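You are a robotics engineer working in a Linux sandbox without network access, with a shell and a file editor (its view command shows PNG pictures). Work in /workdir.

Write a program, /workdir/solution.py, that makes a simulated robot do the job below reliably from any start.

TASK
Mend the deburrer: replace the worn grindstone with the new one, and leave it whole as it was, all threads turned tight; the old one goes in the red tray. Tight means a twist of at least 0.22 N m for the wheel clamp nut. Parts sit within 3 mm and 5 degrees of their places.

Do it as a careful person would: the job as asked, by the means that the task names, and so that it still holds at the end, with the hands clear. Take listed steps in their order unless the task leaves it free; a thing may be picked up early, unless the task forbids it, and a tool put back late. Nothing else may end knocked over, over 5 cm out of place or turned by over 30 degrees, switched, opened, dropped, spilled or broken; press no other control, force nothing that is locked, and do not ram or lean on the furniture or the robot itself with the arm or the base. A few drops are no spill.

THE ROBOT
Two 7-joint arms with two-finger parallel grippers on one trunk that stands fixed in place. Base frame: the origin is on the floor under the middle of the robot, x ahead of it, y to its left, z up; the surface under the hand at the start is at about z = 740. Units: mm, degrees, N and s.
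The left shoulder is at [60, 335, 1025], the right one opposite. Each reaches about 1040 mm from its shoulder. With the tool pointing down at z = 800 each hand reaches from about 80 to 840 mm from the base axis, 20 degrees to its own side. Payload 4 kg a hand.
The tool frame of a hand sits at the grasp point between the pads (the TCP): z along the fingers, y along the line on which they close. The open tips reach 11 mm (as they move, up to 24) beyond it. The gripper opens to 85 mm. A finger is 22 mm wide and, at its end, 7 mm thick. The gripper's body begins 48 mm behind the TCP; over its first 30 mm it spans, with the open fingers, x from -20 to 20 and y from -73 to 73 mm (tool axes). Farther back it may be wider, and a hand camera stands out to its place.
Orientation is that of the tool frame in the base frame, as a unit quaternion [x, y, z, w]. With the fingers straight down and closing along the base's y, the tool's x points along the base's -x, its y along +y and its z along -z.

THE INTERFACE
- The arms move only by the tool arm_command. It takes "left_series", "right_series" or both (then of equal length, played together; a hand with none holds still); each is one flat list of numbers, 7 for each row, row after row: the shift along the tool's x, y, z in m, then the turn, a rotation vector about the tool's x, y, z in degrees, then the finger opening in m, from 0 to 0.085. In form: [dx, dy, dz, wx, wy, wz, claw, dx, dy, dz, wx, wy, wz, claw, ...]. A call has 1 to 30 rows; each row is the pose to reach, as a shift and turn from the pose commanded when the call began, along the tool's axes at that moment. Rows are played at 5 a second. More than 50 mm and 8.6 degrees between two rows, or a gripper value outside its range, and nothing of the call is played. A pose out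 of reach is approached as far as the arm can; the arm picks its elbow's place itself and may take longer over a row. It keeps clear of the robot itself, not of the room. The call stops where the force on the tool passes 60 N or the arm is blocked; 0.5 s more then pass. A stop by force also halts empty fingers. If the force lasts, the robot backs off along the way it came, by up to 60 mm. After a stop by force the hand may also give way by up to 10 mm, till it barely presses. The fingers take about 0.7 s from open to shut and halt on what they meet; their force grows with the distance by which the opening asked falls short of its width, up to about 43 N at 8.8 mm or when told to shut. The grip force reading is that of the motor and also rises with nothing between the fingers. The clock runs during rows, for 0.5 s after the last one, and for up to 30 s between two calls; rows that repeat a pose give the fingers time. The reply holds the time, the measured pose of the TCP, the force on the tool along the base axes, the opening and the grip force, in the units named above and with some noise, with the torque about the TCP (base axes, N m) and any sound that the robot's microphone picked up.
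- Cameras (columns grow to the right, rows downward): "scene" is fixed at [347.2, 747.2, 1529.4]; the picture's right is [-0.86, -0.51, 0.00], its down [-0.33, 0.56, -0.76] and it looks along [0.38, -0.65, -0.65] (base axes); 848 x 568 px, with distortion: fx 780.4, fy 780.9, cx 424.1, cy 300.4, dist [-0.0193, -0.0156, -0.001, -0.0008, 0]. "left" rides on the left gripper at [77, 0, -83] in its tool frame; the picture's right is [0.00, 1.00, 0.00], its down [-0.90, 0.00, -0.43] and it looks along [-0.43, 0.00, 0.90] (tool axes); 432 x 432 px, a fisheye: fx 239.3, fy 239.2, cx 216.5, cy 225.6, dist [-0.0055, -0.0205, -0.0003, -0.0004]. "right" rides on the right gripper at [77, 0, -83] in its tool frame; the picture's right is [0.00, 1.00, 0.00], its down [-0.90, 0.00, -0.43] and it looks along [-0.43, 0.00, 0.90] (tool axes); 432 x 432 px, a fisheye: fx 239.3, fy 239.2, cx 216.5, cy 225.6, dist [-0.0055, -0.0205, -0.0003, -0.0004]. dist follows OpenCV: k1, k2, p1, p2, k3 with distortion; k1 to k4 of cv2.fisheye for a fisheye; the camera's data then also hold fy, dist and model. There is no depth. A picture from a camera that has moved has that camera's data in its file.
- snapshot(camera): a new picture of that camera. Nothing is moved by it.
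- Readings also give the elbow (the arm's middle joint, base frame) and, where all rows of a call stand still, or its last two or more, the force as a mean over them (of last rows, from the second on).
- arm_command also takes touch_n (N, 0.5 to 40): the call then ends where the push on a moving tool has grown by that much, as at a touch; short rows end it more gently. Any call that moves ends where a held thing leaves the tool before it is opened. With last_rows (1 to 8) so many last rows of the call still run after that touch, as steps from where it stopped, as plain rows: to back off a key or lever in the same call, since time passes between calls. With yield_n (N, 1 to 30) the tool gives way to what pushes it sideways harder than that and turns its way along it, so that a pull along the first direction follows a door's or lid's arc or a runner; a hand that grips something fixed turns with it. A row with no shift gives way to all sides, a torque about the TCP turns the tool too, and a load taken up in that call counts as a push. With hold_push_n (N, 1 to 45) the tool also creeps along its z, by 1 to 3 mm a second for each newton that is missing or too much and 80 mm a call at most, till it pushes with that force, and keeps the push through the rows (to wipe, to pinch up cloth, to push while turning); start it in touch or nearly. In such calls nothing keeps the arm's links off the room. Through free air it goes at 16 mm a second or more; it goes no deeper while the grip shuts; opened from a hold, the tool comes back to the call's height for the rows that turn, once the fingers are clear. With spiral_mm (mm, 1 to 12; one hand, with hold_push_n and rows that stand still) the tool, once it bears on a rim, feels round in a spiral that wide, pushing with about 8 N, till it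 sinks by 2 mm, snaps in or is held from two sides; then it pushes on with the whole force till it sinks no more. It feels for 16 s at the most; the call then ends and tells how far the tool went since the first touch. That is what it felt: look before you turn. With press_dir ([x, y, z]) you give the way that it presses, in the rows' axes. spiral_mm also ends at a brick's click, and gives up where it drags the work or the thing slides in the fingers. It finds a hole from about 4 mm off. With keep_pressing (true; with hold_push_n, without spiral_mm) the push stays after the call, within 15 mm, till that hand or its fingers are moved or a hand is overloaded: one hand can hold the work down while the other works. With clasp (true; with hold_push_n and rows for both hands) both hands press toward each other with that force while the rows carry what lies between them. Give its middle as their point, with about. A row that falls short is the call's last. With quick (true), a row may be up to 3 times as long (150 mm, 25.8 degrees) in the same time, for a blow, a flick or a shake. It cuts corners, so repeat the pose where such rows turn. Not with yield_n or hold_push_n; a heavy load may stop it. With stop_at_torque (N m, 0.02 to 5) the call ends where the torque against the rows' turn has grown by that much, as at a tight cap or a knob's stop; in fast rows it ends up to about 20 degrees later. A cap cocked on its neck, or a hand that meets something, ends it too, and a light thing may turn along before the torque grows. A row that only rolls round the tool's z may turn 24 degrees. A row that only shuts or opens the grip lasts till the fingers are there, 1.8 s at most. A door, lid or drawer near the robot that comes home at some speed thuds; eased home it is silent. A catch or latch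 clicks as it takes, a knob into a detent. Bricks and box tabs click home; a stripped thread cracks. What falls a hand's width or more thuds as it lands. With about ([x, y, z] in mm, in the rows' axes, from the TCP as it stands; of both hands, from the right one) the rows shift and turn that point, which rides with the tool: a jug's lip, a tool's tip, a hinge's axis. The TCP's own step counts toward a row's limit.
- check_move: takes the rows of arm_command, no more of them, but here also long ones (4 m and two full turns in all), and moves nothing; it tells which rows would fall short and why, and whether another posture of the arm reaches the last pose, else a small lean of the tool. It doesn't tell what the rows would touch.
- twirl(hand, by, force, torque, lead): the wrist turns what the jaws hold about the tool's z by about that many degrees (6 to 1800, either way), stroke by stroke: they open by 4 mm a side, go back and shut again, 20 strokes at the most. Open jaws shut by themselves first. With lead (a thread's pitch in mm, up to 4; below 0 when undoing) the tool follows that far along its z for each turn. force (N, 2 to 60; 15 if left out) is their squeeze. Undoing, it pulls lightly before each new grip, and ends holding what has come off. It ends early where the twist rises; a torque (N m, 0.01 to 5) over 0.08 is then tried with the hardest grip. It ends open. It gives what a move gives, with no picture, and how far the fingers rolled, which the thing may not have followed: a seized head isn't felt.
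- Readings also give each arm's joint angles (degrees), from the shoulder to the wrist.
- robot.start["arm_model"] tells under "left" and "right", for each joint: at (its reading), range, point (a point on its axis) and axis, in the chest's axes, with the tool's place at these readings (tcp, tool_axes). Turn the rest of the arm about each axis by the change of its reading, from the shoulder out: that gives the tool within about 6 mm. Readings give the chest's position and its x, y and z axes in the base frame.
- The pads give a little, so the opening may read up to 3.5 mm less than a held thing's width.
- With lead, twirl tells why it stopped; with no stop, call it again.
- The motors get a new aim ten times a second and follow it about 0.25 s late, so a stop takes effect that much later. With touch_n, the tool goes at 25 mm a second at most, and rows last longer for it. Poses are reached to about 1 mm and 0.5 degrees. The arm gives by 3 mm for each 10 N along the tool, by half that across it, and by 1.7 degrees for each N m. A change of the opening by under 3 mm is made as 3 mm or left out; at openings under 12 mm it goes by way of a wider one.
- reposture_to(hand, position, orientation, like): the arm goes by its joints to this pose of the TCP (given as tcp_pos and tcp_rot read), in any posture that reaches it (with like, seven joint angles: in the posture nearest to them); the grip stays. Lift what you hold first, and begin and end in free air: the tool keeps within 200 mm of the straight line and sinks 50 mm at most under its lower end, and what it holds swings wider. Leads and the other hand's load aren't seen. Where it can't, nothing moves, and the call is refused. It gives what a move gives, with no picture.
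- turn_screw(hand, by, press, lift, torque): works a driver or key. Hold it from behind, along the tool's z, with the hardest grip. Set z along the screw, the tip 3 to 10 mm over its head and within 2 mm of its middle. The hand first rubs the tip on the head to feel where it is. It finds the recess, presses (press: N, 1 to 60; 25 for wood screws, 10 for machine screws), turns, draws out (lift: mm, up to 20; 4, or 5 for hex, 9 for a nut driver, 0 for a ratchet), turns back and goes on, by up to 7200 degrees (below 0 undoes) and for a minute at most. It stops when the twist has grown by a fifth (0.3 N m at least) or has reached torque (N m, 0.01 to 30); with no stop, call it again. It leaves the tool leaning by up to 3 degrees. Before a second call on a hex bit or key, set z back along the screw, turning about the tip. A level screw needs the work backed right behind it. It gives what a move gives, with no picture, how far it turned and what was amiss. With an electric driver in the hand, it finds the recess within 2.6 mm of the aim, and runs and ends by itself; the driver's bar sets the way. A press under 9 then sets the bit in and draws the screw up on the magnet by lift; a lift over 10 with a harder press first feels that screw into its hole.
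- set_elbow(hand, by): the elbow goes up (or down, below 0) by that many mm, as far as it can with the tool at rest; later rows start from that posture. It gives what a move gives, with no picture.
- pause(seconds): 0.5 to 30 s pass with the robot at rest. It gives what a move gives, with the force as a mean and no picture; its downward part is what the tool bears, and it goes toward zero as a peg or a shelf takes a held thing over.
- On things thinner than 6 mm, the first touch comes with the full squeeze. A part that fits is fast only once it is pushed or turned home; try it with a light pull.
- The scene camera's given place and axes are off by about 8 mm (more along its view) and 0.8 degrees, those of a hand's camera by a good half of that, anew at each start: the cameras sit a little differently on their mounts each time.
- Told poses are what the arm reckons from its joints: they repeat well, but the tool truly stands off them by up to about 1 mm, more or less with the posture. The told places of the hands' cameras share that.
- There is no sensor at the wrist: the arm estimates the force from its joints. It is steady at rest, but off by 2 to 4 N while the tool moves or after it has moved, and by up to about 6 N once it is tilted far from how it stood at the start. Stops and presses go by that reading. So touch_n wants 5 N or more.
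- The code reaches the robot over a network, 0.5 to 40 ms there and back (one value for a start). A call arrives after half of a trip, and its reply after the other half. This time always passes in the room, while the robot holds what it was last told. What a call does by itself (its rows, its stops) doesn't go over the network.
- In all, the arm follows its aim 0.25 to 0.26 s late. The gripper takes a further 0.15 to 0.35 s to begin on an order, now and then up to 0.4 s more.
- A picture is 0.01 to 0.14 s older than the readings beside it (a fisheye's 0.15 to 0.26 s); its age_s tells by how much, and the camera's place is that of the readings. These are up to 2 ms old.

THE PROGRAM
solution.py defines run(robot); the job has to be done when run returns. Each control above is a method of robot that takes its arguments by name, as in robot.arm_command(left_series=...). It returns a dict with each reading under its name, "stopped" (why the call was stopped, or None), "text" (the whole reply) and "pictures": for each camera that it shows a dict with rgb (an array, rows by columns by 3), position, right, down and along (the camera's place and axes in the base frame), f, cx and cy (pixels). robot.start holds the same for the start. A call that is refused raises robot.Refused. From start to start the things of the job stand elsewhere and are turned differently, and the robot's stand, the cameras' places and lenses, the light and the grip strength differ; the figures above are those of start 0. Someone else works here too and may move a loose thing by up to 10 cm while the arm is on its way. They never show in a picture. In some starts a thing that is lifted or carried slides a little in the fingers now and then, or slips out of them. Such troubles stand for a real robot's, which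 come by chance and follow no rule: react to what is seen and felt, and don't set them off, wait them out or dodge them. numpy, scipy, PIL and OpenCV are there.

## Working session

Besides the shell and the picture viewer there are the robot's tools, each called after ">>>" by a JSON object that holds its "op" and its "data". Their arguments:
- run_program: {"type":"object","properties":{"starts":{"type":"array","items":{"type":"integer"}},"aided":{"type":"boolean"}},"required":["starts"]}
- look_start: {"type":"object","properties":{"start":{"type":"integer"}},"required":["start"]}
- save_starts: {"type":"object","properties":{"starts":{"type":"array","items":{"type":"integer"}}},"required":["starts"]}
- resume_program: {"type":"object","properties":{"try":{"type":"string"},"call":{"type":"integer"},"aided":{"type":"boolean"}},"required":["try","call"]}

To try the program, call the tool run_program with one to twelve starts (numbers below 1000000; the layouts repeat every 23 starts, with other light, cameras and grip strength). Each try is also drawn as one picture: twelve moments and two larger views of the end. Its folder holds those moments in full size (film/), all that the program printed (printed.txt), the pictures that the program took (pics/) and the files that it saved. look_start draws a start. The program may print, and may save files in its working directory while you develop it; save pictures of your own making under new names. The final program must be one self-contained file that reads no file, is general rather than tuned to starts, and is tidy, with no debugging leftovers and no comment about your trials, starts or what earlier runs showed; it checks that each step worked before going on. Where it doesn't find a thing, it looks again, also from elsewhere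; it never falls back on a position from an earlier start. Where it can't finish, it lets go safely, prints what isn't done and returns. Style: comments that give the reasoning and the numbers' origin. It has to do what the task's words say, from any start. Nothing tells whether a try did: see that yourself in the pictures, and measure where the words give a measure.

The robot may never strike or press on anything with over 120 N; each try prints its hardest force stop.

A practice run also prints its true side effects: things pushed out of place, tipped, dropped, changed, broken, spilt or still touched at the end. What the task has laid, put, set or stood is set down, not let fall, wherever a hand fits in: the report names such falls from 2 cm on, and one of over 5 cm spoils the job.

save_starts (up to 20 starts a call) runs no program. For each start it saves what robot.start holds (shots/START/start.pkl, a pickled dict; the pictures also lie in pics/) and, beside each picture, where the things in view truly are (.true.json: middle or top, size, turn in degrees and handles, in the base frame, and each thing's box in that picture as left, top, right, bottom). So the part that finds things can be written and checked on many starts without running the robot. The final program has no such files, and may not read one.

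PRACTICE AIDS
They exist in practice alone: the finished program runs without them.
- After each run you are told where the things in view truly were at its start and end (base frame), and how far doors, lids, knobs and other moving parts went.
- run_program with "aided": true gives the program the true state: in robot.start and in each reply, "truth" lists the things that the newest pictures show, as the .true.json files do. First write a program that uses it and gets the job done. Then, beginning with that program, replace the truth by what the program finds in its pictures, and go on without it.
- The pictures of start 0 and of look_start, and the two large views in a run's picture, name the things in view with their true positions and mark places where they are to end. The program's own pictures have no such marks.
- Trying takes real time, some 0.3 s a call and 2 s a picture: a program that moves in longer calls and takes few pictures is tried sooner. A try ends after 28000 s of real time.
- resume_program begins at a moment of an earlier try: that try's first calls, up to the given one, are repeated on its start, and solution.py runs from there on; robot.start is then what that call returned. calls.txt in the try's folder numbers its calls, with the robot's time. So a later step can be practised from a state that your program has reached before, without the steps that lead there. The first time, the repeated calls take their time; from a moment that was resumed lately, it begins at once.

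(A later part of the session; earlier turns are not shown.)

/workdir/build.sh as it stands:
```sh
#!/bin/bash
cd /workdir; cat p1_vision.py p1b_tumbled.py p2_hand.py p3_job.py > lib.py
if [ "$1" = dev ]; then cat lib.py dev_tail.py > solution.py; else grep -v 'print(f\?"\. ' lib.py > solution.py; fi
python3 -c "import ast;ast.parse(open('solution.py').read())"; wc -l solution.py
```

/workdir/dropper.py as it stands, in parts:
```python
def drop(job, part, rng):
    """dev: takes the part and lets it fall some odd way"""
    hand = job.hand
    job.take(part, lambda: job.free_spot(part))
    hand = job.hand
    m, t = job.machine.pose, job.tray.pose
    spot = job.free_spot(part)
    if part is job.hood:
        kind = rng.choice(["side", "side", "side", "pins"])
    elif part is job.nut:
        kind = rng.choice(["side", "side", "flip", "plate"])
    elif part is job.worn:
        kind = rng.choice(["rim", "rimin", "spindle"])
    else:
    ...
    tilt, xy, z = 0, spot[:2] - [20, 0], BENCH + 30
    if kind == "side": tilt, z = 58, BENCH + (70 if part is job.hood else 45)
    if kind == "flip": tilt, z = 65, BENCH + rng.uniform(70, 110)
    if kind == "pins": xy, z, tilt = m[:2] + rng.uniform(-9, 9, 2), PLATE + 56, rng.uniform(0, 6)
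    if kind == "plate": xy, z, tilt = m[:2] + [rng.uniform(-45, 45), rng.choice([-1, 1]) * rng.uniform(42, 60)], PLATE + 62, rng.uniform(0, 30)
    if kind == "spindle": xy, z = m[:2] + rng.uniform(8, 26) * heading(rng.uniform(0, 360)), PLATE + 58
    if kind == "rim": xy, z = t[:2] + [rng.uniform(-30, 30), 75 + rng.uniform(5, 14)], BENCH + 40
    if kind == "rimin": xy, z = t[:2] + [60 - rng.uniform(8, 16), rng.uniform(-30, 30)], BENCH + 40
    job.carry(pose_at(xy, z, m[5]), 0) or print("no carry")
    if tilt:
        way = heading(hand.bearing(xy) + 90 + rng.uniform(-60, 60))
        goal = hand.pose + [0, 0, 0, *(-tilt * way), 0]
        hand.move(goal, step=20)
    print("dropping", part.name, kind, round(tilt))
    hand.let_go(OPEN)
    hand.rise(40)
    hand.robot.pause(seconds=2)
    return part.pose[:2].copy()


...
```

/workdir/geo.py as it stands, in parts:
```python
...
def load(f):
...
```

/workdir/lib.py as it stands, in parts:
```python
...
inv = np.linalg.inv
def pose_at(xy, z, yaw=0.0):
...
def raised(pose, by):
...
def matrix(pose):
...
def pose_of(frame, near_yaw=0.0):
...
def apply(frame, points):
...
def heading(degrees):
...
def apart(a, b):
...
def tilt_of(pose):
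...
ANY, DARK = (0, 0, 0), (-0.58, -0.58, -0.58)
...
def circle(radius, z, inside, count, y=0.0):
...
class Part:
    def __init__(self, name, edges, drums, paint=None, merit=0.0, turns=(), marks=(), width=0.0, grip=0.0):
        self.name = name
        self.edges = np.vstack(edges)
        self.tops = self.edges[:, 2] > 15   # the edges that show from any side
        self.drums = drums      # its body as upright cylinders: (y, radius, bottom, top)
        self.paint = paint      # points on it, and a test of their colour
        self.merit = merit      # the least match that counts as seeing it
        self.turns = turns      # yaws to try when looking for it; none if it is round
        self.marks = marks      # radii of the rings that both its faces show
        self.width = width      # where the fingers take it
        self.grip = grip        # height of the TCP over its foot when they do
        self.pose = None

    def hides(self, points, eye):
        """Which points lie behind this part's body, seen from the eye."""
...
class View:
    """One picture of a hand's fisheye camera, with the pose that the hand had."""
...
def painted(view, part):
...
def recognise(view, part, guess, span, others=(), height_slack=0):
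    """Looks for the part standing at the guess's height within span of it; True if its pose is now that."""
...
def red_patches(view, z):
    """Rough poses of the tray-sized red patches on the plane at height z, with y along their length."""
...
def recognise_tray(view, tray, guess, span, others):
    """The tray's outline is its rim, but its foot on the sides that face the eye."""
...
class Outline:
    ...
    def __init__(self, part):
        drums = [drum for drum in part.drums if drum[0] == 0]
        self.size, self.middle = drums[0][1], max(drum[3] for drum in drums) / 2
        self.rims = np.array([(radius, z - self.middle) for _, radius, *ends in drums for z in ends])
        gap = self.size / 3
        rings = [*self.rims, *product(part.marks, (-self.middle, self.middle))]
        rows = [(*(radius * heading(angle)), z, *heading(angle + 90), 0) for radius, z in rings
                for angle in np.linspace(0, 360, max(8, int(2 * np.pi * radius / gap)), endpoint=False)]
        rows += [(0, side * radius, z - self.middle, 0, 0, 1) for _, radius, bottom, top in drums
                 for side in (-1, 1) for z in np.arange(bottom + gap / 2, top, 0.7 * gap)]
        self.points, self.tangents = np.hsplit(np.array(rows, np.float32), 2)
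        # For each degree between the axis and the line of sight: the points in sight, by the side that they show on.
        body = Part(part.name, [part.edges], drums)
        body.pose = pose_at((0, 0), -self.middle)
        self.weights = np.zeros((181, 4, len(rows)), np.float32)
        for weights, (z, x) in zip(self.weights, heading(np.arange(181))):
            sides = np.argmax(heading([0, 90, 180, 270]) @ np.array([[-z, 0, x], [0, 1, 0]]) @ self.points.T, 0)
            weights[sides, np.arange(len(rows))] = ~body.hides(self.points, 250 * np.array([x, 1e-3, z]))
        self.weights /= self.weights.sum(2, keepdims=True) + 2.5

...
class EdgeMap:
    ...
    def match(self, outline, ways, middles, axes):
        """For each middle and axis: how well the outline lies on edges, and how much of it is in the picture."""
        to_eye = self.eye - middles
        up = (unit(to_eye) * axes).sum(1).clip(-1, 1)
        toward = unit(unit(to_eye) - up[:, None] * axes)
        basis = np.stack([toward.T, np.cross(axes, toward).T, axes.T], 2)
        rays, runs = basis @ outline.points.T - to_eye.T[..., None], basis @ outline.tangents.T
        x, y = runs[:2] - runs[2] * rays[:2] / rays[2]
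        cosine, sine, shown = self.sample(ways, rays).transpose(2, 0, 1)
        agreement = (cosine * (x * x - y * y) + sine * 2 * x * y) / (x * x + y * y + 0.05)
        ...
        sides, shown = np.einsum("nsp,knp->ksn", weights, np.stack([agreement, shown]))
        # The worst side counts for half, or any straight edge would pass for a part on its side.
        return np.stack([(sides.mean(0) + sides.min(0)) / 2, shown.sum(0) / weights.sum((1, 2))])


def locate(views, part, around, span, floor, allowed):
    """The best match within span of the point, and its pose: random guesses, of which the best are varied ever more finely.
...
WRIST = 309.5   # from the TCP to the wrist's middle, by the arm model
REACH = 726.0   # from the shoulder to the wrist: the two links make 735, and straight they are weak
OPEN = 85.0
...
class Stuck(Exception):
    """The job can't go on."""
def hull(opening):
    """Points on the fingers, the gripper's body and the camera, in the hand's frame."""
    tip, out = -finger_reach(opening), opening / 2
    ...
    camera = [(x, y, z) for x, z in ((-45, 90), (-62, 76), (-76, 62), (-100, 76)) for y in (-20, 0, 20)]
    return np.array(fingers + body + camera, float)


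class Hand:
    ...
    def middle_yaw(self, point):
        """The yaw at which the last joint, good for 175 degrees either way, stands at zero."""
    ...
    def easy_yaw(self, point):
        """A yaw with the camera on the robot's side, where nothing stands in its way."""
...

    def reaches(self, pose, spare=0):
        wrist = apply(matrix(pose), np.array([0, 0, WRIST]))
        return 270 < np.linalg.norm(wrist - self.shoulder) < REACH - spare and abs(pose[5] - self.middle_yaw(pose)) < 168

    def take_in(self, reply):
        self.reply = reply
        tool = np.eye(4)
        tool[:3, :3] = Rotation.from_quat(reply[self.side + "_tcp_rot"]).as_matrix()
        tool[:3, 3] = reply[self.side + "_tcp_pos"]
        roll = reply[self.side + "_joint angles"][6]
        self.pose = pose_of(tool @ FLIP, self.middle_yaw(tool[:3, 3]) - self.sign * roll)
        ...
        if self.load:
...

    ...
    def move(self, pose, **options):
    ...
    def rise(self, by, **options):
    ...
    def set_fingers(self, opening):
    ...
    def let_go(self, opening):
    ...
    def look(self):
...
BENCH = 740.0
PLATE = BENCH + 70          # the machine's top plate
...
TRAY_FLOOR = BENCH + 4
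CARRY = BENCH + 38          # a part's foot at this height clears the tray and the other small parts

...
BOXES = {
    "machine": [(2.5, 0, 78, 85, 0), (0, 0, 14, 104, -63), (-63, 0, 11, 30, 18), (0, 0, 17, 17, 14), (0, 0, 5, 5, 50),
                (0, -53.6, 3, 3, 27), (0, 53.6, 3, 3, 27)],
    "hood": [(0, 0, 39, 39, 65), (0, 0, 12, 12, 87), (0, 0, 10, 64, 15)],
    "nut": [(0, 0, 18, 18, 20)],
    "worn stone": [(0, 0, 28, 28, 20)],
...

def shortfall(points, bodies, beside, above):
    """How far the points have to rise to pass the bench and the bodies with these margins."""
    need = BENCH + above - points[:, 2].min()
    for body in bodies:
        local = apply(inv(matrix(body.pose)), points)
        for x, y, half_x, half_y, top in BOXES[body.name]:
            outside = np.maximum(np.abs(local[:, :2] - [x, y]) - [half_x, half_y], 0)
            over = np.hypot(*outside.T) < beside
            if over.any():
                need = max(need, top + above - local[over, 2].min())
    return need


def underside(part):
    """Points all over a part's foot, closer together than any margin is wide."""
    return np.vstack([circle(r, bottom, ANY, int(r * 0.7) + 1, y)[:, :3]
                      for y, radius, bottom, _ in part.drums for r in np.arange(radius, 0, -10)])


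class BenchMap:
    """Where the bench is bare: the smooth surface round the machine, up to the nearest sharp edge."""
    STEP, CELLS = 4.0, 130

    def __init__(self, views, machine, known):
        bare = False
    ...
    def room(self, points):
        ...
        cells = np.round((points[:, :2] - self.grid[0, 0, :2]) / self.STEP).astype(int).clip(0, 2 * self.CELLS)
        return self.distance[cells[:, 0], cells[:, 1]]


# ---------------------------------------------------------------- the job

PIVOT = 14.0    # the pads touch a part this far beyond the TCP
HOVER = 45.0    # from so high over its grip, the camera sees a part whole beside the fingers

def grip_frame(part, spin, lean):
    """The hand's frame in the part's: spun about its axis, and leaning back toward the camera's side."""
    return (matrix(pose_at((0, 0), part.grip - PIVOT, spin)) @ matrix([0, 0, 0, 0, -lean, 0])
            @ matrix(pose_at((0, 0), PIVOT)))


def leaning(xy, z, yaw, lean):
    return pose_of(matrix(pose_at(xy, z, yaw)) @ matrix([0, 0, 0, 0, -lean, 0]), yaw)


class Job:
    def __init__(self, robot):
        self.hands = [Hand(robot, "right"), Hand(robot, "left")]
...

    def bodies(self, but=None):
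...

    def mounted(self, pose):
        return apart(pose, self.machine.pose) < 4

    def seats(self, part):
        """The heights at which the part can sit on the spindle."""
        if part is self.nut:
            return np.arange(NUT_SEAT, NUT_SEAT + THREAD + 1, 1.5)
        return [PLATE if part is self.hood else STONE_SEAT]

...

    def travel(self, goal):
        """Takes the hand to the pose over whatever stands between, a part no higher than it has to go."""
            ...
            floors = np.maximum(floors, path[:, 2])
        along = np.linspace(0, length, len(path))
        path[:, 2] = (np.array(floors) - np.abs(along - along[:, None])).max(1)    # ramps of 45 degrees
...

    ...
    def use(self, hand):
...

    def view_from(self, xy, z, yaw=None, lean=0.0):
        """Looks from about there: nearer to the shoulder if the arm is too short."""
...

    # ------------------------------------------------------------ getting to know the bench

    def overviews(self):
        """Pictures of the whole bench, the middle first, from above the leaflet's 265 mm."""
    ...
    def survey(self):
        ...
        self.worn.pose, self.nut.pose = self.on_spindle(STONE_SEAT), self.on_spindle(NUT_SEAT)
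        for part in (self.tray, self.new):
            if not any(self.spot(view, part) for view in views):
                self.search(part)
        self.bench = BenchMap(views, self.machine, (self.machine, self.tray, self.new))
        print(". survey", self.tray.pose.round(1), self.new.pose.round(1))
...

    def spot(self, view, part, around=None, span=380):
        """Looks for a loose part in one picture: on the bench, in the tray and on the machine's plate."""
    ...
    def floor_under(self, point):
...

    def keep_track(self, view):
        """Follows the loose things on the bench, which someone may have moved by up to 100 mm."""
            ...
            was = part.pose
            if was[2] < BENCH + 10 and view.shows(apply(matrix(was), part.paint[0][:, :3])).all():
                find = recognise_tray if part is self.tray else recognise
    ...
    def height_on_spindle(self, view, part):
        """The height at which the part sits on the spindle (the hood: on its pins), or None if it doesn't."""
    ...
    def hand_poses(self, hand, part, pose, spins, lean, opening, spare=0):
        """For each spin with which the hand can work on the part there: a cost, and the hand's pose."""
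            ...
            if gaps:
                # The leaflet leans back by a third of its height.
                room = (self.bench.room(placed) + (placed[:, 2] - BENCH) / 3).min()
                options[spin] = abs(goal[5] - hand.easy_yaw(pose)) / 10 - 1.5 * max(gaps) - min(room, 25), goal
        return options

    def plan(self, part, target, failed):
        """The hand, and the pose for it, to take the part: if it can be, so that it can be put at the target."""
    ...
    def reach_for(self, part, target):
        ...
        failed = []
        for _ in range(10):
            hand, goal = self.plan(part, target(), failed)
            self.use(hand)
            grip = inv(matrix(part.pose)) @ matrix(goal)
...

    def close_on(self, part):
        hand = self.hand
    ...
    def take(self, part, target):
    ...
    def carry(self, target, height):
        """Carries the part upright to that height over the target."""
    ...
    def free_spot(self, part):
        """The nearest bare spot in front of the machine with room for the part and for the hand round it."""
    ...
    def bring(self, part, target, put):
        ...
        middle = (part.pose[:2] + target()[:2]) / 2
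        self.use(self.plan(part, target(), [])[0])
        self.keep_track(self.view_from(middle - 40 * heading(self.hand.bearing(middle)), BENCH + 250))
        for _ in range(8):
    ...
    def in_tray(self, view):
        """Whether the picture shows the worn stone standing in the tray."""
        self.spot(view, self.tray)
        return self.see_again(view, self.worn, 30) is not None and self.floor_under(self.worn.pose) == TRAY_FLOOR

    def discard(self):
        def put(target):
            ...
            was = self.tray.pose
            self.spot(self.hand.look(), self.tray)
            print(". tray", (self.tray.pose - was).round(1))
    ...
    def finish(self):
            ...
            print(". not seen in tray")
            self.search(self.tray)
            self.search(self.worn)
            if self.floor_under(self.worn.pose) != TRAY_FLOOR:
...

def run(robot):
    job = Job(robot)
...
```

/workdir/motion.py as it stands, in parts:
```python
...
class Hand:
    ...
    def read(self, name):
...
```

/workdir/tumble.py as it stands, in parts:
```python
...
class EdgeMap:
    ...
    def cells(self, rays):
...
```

```bash
cd /workdir && python3 - <<'E'
def rep(a,b,cnt=1):
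    global p
    assert p.count(a)==cnt,(a,p.count(a))
    p=p.replace(a,b)
def between(a,b,new):
    global p
    i=p.index(a); j=p.index(b,i); p=p[:i]+new+p[j:]
p=open('p1b_tumbled.py').read()
rep('''        # The worst side counts for half, or any straight edge would pass for a part on its side.
        return np.stack([(sides.mean(0) + sides.min(0)) / 2, shown.sum(0) / weights.sum((1, 2))])
''','''        # The worst side counts for half, or any straight edge would pass for a part on its side.
        worst = sides.min(0) if outline.whole else sides.mean(0)
        return np.stack([(sides.mean(0) + worst) / 2, shown.sum(0) / weights.sum((1, 2))])
''')
rep('''        self.size, self.middle = drums[0][1], max(drum[3] for drum in drums) / 2
''','''        self.size, self.middle = drums[0][1], part.height / 2
        self.whole = not part.turns     # the hood's window breaks its outline
''')
open('p1b_tumbled.py','w').write(p)

p=open('p1_vision.py').read()
rep('''        self.pose = None

''','''        self.height = max((top for *_, top in drums), default=0)
        self.pose = None

    @property
    def middle(self):
        return apply(matrix(self.pose), np.array([0, 0, self.height / 2]))

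''')
open('p1_vision.py','w').write(p)

p=open('p2_hand.py').read()
rep('''    """Points on the fingers, the gripper's body and the camera, in the hand's frame."""''','''    """Points on the fingers, the gripper's body, the camera and the wrist, in the hand's frame."""''')
rep('''    return np.array(fingers + body + camera, float)''','''    wrist = [(*(48 * way), z) for way in heading(np.arange(0, 360, 45)) for z in range(115, 330, 35)]
    return np.array(fingers + body + camera + wrist, float)''')
between("    def reaches(","    def take_in(",'''    def reaches(self, pose, spare=0):
        wrist = apply(matrix(pose), np.array([0, 0, WRIST]))
        lean = (wrist - pose[:3])[:2] / WRIST
        # The wrist bends by 117 degrees at most, so the hand leans little away from the shoulder.
        # The elbow swings to the side that the hand leans to, and right of the right arm is a wall.
        return (290 < np.linalg.norm(wrist - self.shoulder) < REACH - spare
                and abs(pose[5] - self.middle_yaw(pose)) < 168 - max(tilt_of(pose) - 18, 0) / 2
                and lean @ heading(self.bearing(pose)) < 0.35 and (self.side == "left" or lean[1] > -0.32))

''')
open('p2_hand.py','w').write(p)

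p=open('p3_job.py').read()
between("def shortfall(","class BenchMap:",'''def shortfall(points, bodies, beside, above):
    """How far the points have to rise to pass the bench and the bodies with these margins."""
    need = BENCH + above - points[:, 2].min()
    for body in bodies:
        pose, boxes = body.pose, BOXES[body.name]
        if tilt_of(pose) > ASKEW:
            size = np.linalg.norm(apply(matrix(pose), surface(body)) - body.middle, axis=1).max()
            pose, boxes = np.r_[body.middle, 0, 0, 0], [(0, 0, size, size, size)]
        local = apply(inv(matrix(pose)), points)
        for x, y, half_x, half_y, top in boxes:
            outside = np.maximum(np.abs(local[:, :2] - [x, y]) - [half_x, half_y], 0)
            over = np.hypot(*outside.T) < beside
            if over.any():
                need = max(need, top + above - local[over, 2].min())
    return need


def surface(part):
    """Points all over a part's ends, closer together than any margin is wide."""
    return np.vstack([circle(r, z, ANY, int(r * 0.7) + 1, y)[:, :3]
                      for y, radius, *ends in part.drums for z in ends for r in np.arange(radius, 0, -10)])


''')
rep('''CARRY = BENCH + 38 ''','''ASKEW = 13.0                # a part that is tilted by more degrees isn't taken as one that stands
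CARRY = BENCH + 38 ''')
between("def grip_frame(","def leaning(",'''def grip_frame(part, spin, lean):
    """The hand's frame in the part's: spun about its axis, and leaning back toward the camera's side."""
    # From the side, the fingers' 22 mm have to pass the hood's top or the nut's flange; from below they take the flange.
    pads = 4 if abs(lean) > 125 else part.grip - PIVOT + 3 * (abs(lean) > 40)
    return matrix(pose_at((0, 0), pads, spin)) @ matrix([0, 0, 0, 0, -lean, 0]) @ matrix(pose_at((0, 0), PIVOT))


''')
between("    def travel(self","        along = np.linspace(0, length",'''    def travel(self, goal, margin=14):
        """Takes the hand to the pose over whatever stands between, a part no higher than it has to go."""
        hand, part = self.hand, self.hand.load
        points, lowest = hull(max(hand.asked, hand.opening)), CARRY
        if part:
            points = np.vstack([points, apply(hand.hold, surface(part))])
        else:
            lowest, margin = BENCH + 125, 25
        length = apart(hand.pose, goal)
        path = np.linspace(hand.pose, goal, int(max(length / 12, np.linalg.norm((goal - hand.pose)[3:]) / 7, 1)) + 1)
        floors = []
        for pose in path:
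            placed = apply(matrix(pose), points)
            need = max(lowest - placed[:, 2].min(), shortfall(placed, self.bodies(part), margin + 4, margin))
            floors.append(pose[2] + (need if part else max(need, 0)))
''')
between("    def view_from(","    # ------------------------------------------------------------ getting to know",'''    def view_from(self, xy, z, yaw=None, lean=0.0, stretch=0):
        """Looks from about there. An arm that is too short tips its hand outward by up to stretch degrees, or stays nearer."""
        hand = self.hand
        pose = leaning(xy, z, hand.easy_yaw(xy) if yaw is None else yaw, lean)
        bearing = hand.bearing(xy)
        for _ in range(90):
            if self.bench and pose[2] < BENCH + 290 and self.bench.leeway(apply(matrix(pose), hull(OPEN))) < 10:
                pose[2] += 10
            elif hand.reaches(pose):
                break
            elif apart(pose, hand.shoulder) < 400:
                pose[:2] += 5 * heading(bearing)
            elif tilt_of(pose) < stretch:
                pose[3:5] += 2 * heading(bearing - 90)
            else:
                pose[:2] -= 5 * heading(bearing)
        hand.asked = OPEN
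        self.travel(pose)
        return hand.look()

''')
rep('''        return self.distance[cells[:, 0], cells[:, 1]]
''','''        return self.distance[cells[:, 0], cells[:, 1]]

    def leeway(self, points):
        """The room that points over the bench have: the leaflet leans back by a third of its height."""
        return (self.room(points) + (points[:, 2] - BENCH) / 3).min()
''')
rep('''                # The leaflet leans back by a third of its height.
                room = (self.bench.room(placed) + (placed[:, 2] - BENCH) / 3).min()
                options[spin] = abs(goal[5] - hand.easy_yaw(pose)) / 10 - 1.5 * max(gaps) - min(room, 25), goal
''','''                room = 1.5 * max(gaps) + min(self.bench.leeway(placed), 25)
                options[spin] = abs(goal[5] - hand.easy_yaw(pose)) / 10 - room, goal
''')
rep('''        for part in (self.tray, self.new):
            if not any(self.spot(view, part) for view in views):
                self.search(part)
''','''        if not any(self.spot_tray(view) for view in views):
            self.find_tray()
        if not any(recognise(view, self.new, pose_at(view.hand[:2, 3] + [60, 0], BENCH), 380) for view in views):
            self.search(self.new)
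''')
between("    def spot(self","    def keep_track(",'''    def floor_under(self, points):
        floor = np.full(points.shape[:-1], BENCH)
        for body in (self.machine, self.tray):
            x, y, half_x, half_y, top = BOXES[body.name][0]
            local = apply(inv(matrix(body.pose)), points[..., :3])
            floor[(np.abs(local[..., 0] - x) < half_x) & (np.abs(local[..., 1] - y) < half_y)] = body.pose[2] + top
        return floor

    def spot_tray(self, view):
        guesses = [(pose_at(xy, BENCH, yaw), 40) for xy, yaw in red_patches(view, BENCH + 29)]
        if self.tray.pose is not None:
            guesses.insert(0, (self.tray.pose, 120))
        return any(recognise_tray(view, self.tray, guess, span, self.bodies(self.tray)) for guess, span in guesses)

    def find_tray(self):
        for hand in self.hands:
            self.use(hand)
            if any(self.spot_tray(view) for view in self.overviews()):
                return
        raise Stuck("the red tray is nowhere to be seen")

    def views_round(self, point, z):
        """Three pictures of a place, the camera on another side of it each time."""
        for turn in (25, 115, 205):
            yield self.view_from(point, z, self.hand.bearing(point) + self.hand.sign * turn, stretch=30)

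    def searches(self, part):
        """Sets of pictures, each with the square that it covers: round the part's last place, then all the bench."""
        if part.pose is not None:
            last = pose_at(part.middle, BENCH + 30)
            yield list(self.views_round(last, PLATE + 160)), last, 330
        for hand in sorted(self.hands, key=lambda hand: hand is not self.hand):
            self.use(hand)
            yield list(self.overviews()), pose_at(self.machine.pose, BENCH + 30), 450

    def search(self, part):
        """Finds a part that has gone astray, however it lies. Each likely place gets a look from close by."""
        if part.pose is not None and apart(part.pose, self.machine.pose) < 60:
            if self.height_on_spindle(self.view_from(self.machine.pose, PLATE + 140), part):
                return
        taken = [(body.middle, 0.8 * body.width if body is not self.hood else 40) for body in self.bodies(part) if body.width]

        def allowed(points):
            free = np.all([np.linalg.norm(points - middle, axis=1) > 0.7 * size for middle, size in taken], 0)
            return free & (self.bench.room(points) > -40 if self.bench else True)

        for views, around, span in self.searches(part):
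            for _ in range(3):
                score, part.pose = locate(views, part, around, span, self.floor_under, allowed)
                middle = part.middle
                print(f". far {part.name} {score:.2f} {middle.round()} {tilt_of(part.pose):.0f}")
                if score < 0.6 * LEAST_MATCH[part.name]:
                    break
                if np.mean([painted(view, part) for view in views]) > 0.3 and self.look_closely(part, allowed):
                    return
                taken.append((middle, 1.5 * part.drums[0][1]))
        raise Stuck(f"the {part.name} is nowhere to be seen")

    def look_closely(self, part, allowed):
        middle = part.middle
        self.use(min(self.hands, key=lambda hand: max(apart(hand.shoulder, middle) - 680, 0) + 20 * (hand is not self.hand)))
        views = list(self.views_round(middle, middle[2] + part.height / 2 + 70))
        score, part.pose = locate(views, part, middle, 28, self.floor_under, allowed)
        print(f". near {part.name} {score:.2f} {part.middle.round()} {tilt_of(part.pose):.0f}")
        if score < LEAST_MATCH[part.name] or not any(painted(view, part) for view in views):
            return False
        if tilt_of(part.pose) < ASKEW:
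            kept = part.pose
            if apart(kept, self.machine.pose) < 8 and self.height_on_spindle(views[0], part):
                return True
            floor = self.floor_under(kept)
            if abs(kept[2] - floor) < 5:
                part.pose = pose_at(part.middle, floor)
                any(recognise(view, part, part.pose, 10, self.bodies(part)) for view in views)
        return True

''')
rep('''class Job:
''','''LEAST_MATCH = {"hood": 0.22, "nut": 0.24, "worn stone": 0.33, "new stone": 0.33}     # stray edges reach about 0.2


class Job:
''')
rep('''    def mounted(self, pose):
        return apart(pose, self.machine.pose) < 4
''','''    def mounted(self, pose):
        return apart(pose, self.machine.pose) < 4

    def stands(self, part):
        """Whether it is upright on the spindle, the bench, the plate or the tray's floor."""
        levels = self.seats(part) if self.mounted(part.pose) else [self.floor_under(part.pose)]
        return tilt_of(part.pose) < ASKEW and np.abs(np.array(levels) - part.pose[2]).min() < 4
''')
rep('''        for _ in range(10):
            hand, goal = self.plan(part, target(), failed)
''','''        for _ in range(12):
            if not self.stands(part):
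                self.stand_up(part, failed)
                self.search(part)
                continue
            hand, goal = self.plan(part, target(), failed)
''')
rep("    def close_on(self, part):",'''    def plan_standing(self, part, failed):
        """The hand, its pose to take a part that lies askew, and its pose to put that as near upright as it can."""
        spot, options = raised(self.free_spot(part), 3), []
        most = 180 if part is self.nut else 90
        spins = np.arange(0, 360, 15) + np.degrees(np.arctan2(part.pose[4], part.pose[3])) - part.pose[5]
        for hand, lean in product(self.hands, range(-most, most + 1, 10)):
            # The camera keeps off the bench up to 30 degrees; on its back the hand lies down to 60.
            put_lean = np.clip(lean, -60, 30)
            puts = self.hand_poses(hand, part, spot, range(0, 360, 15), put_lean, part.width + 16, 15)
            takes = self.hand_poses(hand, part, part.pose, spins, lean, part.width + 18)
            for (cost, goal), (put_cost, put) in product(takes.values(), puts.values()):
                # What is left of the tilt, the part has to tip through by itself: the hood does from 30 degrees.
                left = abs(lean - put_lean)
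                cost += put_cost / 2 + left + 2 * max(left - 20, 0) + 0.3 * (tilt_of(goal) + tilt_of(put))
                cost += 0.6 * abs(np.degrees(np.arcsin(matrix(goal)[2, 1]))) + 10 * (hand.side == "right")
                cost += 40 * sum(hand is other and abs(goal[5] - yaw) < 25 for other, yaw in failed)
                if tilt_of(goal) < 62:
                    options.append((cost + abs(put[5] - goal[5]) / 20, hand, goal, put))
        if not options:
            raise Stuck(f"no hand can take the {part.name} as it lies")
        return min(options, key=lambda option: option[0])[1:]

    def stand_up(self, part, failed):
        hand, goal, put = self.plan_standing(part, failed)
        print(f". stand up {part.name} {hand.side} {goal.round()} {put.round()}")
        self.use(hand)
        before = pose_of(matrix(goal) @ matrix(pose_at((0, 0), 55)), goal[5])
        hand.asked = OPEN
        self.travel(before)
        middle = part.middle
        score, _ = locate([hand.look()] * 3, part, middle, 3, self.floor_under, lambda points: np.linalg.norm(points - middle, axis=1) < 7)
        print(f". still there {score:.2f}")
        if score < 0.6 * LEAST_MATCH[part.name]:
            return
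        hand.asked = part.width + 22
        hand.move(before, rest=3)
        hand.move(goal, step=5, touch_n=10)
        if np.linalg.norm((goal - hand.pose)[:3]) < 6:
            hand.set_fingers(0)
        print(f". got {(hand.pose - goal).round(1)} {hand.opening}")
        if not -6 < hand.opening - part.width < 9:      # the nut's flange is 6 mm wider than its body
            failed.append((hand, goal[5]))
            hand.set_fingers(part.width + 22)
            hand.move(before, step=10)
            return
        hand.load, hand.hold = part, inv(matrix(hand.pose)) @ matrix(part.pose)
        if hand.rise(45, step=5, touch_n=25):
            failed.append((hand, goal[5]))
        else:
            self.travel(raised(put, 45), margin=35)     # the hood's eyes may point any way
            hand.rise(-52, step=4, touch_n=8)
        hand.let_go(part.width + 22)
        hand.rise(HOVER, step=12)

    def close_on(self, part):''')
rep("        self.spot(view, self.tray)\n        return self.see_again","        self.spot_tray(view)\n        return self.see_again")
rep("self.spot(self.hand.look(), self.tray)","self.spot_tray(self.hand.look())")
rep("            self.search(self.tray)\n","            self.find_tray()\n")
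rep('''        self.use(self.plan(part, target(), [])[0])
''','''        if self.stands(part):
            self.use(self.plan(part, target(), [])[0])
''')
rep('''            if was[2] < BENCH + 10 and view''','''            if was[2] < BENCH + 10 and tilt_of(was) < ASKEW and view''')
open('p3_job.py','w').write(p)

p=open('dropper.py').read()
p=p[:p.index("def run(robot):")]
p=p.replace('''job.carry(pose_at(xy, z, m[5]), 0) or print("no carry")''','''here = hand.pose.copy(); here[:3] += np.r_[xy, z] - part.pose[:3]; here[5] = np.clip(here[5], *(hand.middle_yaw(here) + np.array([-160, 160]))); job.travel(here)''')
p=p.replace("way = heading(hand.bearing(xy) + 90 + rng.uniform(-60, 60))","way = heading(hand.bearing(xy) + 90 + (rng.uniform(-70, 70) if hand.side == 'left' else rng.uniform(-80, -10)))")
p=p.replace("    job.take(part, lambda: job.free_spot(part))\n    hand = job.hand\n","")
p=p.replace("    hand.robot.pause(seconds=2)\n    return part.pose[:2].copy()\n","    hand.robot.pause(seconds=2)\n    raise Slipped\n")
p+='''
_take = Job.take
def _take_and_drop(self, part, target):
    _take(self, part, target)
    if not hasattr(self, "rng"):
        self.rng = np.random.default_rng(int(abs(self.hand.robot.start["left_tcp_pos"][0]) * 10)); self.dropped = set()
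    if part.name not in self.dropped:
        self.dropped.add(part.name)
        drop(self, part, self.rng)
Job.take = _take_and_drop
Job.steps = lambda self, s=Job.steps: s(self)[:5]
'''
open('dropper.py','w').write(p)
E
./build.sh dev; cat lib.py dropper.py dev_tail.py > solution.py
cat > t11.py <<'E'
from lib import *
import pickle,time,sys
D=pickle.load(open('tumbled.pkl','rb'))
class R:
    start=pickle.load(open('shots/0/start.pkl','rb'))
for run,name,last,t,V,B in D:
    if t['tilt']==0: continue
    job=Job(R); views=[View(l,pose_of(h),o,m) for l,h,o,m in V]
    P={b.name:b for b in (job.machine,job.tray,job.hood,job.nut,job.worn,job.new)}
    for n,p in B.items(): P[n].pose=p
    job.bench=BenchMap(views[:3],job.machine,job.bodies()); job.bench.distance[:]=100
    part=P[name]; c=np.array(t['centre'],float)
    s,part.pose=locate(views[3:],part,c,28,job.floor_under,lambda P:np.ones(len(P),bool))
    t0=time.time()
    try:
        h,g,p=job.plan_standing(part,[]); hold=inv(matrix(g))@matrix(part.pose)
        print(run,name,t['tilt'],c,h.side,g.round(),p.round(),'left',round(tilt_of(pose_of(matrix(p)@hold))),f'{time.time()-t0:.0f}s')
    except Stuck as e: print(run,name,t['tilt'],c,e)
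E
python3 t11.py | tr -s ' '
```

```text
1487 solution.py
0 hood 90 [535. 211. 779.] left [549. 173. 792. 10. 4. 110.] [495. 122. 831. -43. 42. 45.] left 20 1s
0 nut 101 [685. 38. 827.] no hand can take the nut as it lies
1 hood 90 [ 503. -193. 779.] left [ 503. -147. 785. -61. 2. 88.] [481. 111. 833. 15. -26. 30.] left 0 2s
2 hood 90 [386. 284. 779.] left [422. 267. 790. 6. 12. 155.] [543. 72. 831. -43. 42. 45.] left 20 1s
2 worn stone 48 [ 695. -319. 772.] right [ 684. -319. 784. 7. -40. -43.] [537. 62. 769. 0. 10. -0.] left 0 1s
3 hood 54 [541. 101. 796.] no hand can take the hood as it lies
3 nut 101 [477. 65. 757.] no hand can take the nut as it lies
4 hood 90 [454. 101. 779.] left [490. 129. 787. -42. 45. 26.] [480. 114. 833. 0. -30. 0.] left 0 1s
4 nut 101 [565. -82. 757.] left [547. -82. 767. -1. -39. -1.] [477. -51. 768. -52. 30. 60.] left 0 2s
5 hood 90 [511. 7. 779.] left [547. -7. 794. -0. -1. 159.] [496. 72. 831. -42. 42. 45.] left 30 1s
5 nut 180 [619. -90. 820.] no hand can take the nut as it lies
5 worn stone 44 [ 694. -265. 771.] left [ 682. -265. 783. -3. -44. -4.] [471. 159. 769. -0. 0. -0.] left 0 2s
6 hood 90 [427. 61. 779.] left [454. 93. 787. -60. -14. 202.] [387. 126. 831. -60. -0. 90.] left 10 1s
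6 nut 180 [381. 8. 750.] left [372. 3. 768. 22. -38. 38.] [601. 221. 768. -52. 30. 60.] left 80 2s
6 worn stone 51 [ 624. -152. 767.] right [ 628. -149. 785. -1. 1. -147.] [ 585. 207. 767. 13. -48. -165.] left 0 1s
7 hood 90 [513. 84. 779.] left [552. 111. 785. -52. 23. 8.] [480. 114. 833. 0. -30. 0.] left 20 1s
7 worn stone 4 [614. -35. 840.] left [613. -34. 858. -7. -2. -1.] [616. 210. 769. -0. 0. 0.] left 0 1s
8 hood 75 [ 920. -171. 773.] right [ 907. -131. 799. -23. -41. -102.] [ 476. 61. 831. 15. -58. -165.] left 0 1s
9 hood 141 [516. -25. 781.] no hand can take the hood as it lies
9 worn stone 44 [ 693. -262. 770.] left [ 681. -261. 783. -4. -42. 160.] [616. 160. 769. -0. 0. 30.] left 0 1s
```

```bash
cd /workdir && ls && cat build.sh && wc -l p1_vision.py p1b_tumbled.py p2_hand.py p3_job.py dropper.py dev_tail.py
```

```text
aided.py
build.sh
cal0.pkl
cal1.pkl
data.py
dev_tail.py
dims.py
dropper.py
ev.py
geo.py
inhand_013.pkl
lg.sh
lib.py
lib0.py
lib_v1.py
lib_v2.py
lib_v3.py
mont.py
motion.py
ov.py
p1_vision.py
p1b_tumbled.py
p2_hand.py
p3_job.py
pics
replay.py
runs
shots
sm.py
solution.py
start0
t1.py
t10.py
t11.py
t2.py
t3.py
t4.py
t5.py
t6.py
t7.py
t8.py
t9.py
track_020.pkl
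tumble.py
tumbled.pkl
vt.py
#!/bin/bash
cd /workdir; cat p1_vision.py p1b_tumbled.py p2_hand.py p3_job.py > lib.py
if [ "$1" = dev ]; then cat lib.py dev_tail.py > solution.py; else grep -v 'print(f\?"\. ' lib.py > solution.py; fi
python3 -c "import ast;ast.parse(open('solution.py').read())"; wc -l solution.py
  396 p1_vision.py
  112 p1b_tumbled.py
  138 p2_hand.py
  805 p3_job.py
   46 dropper.py
   36 dev_tail.py
 1533 total
```

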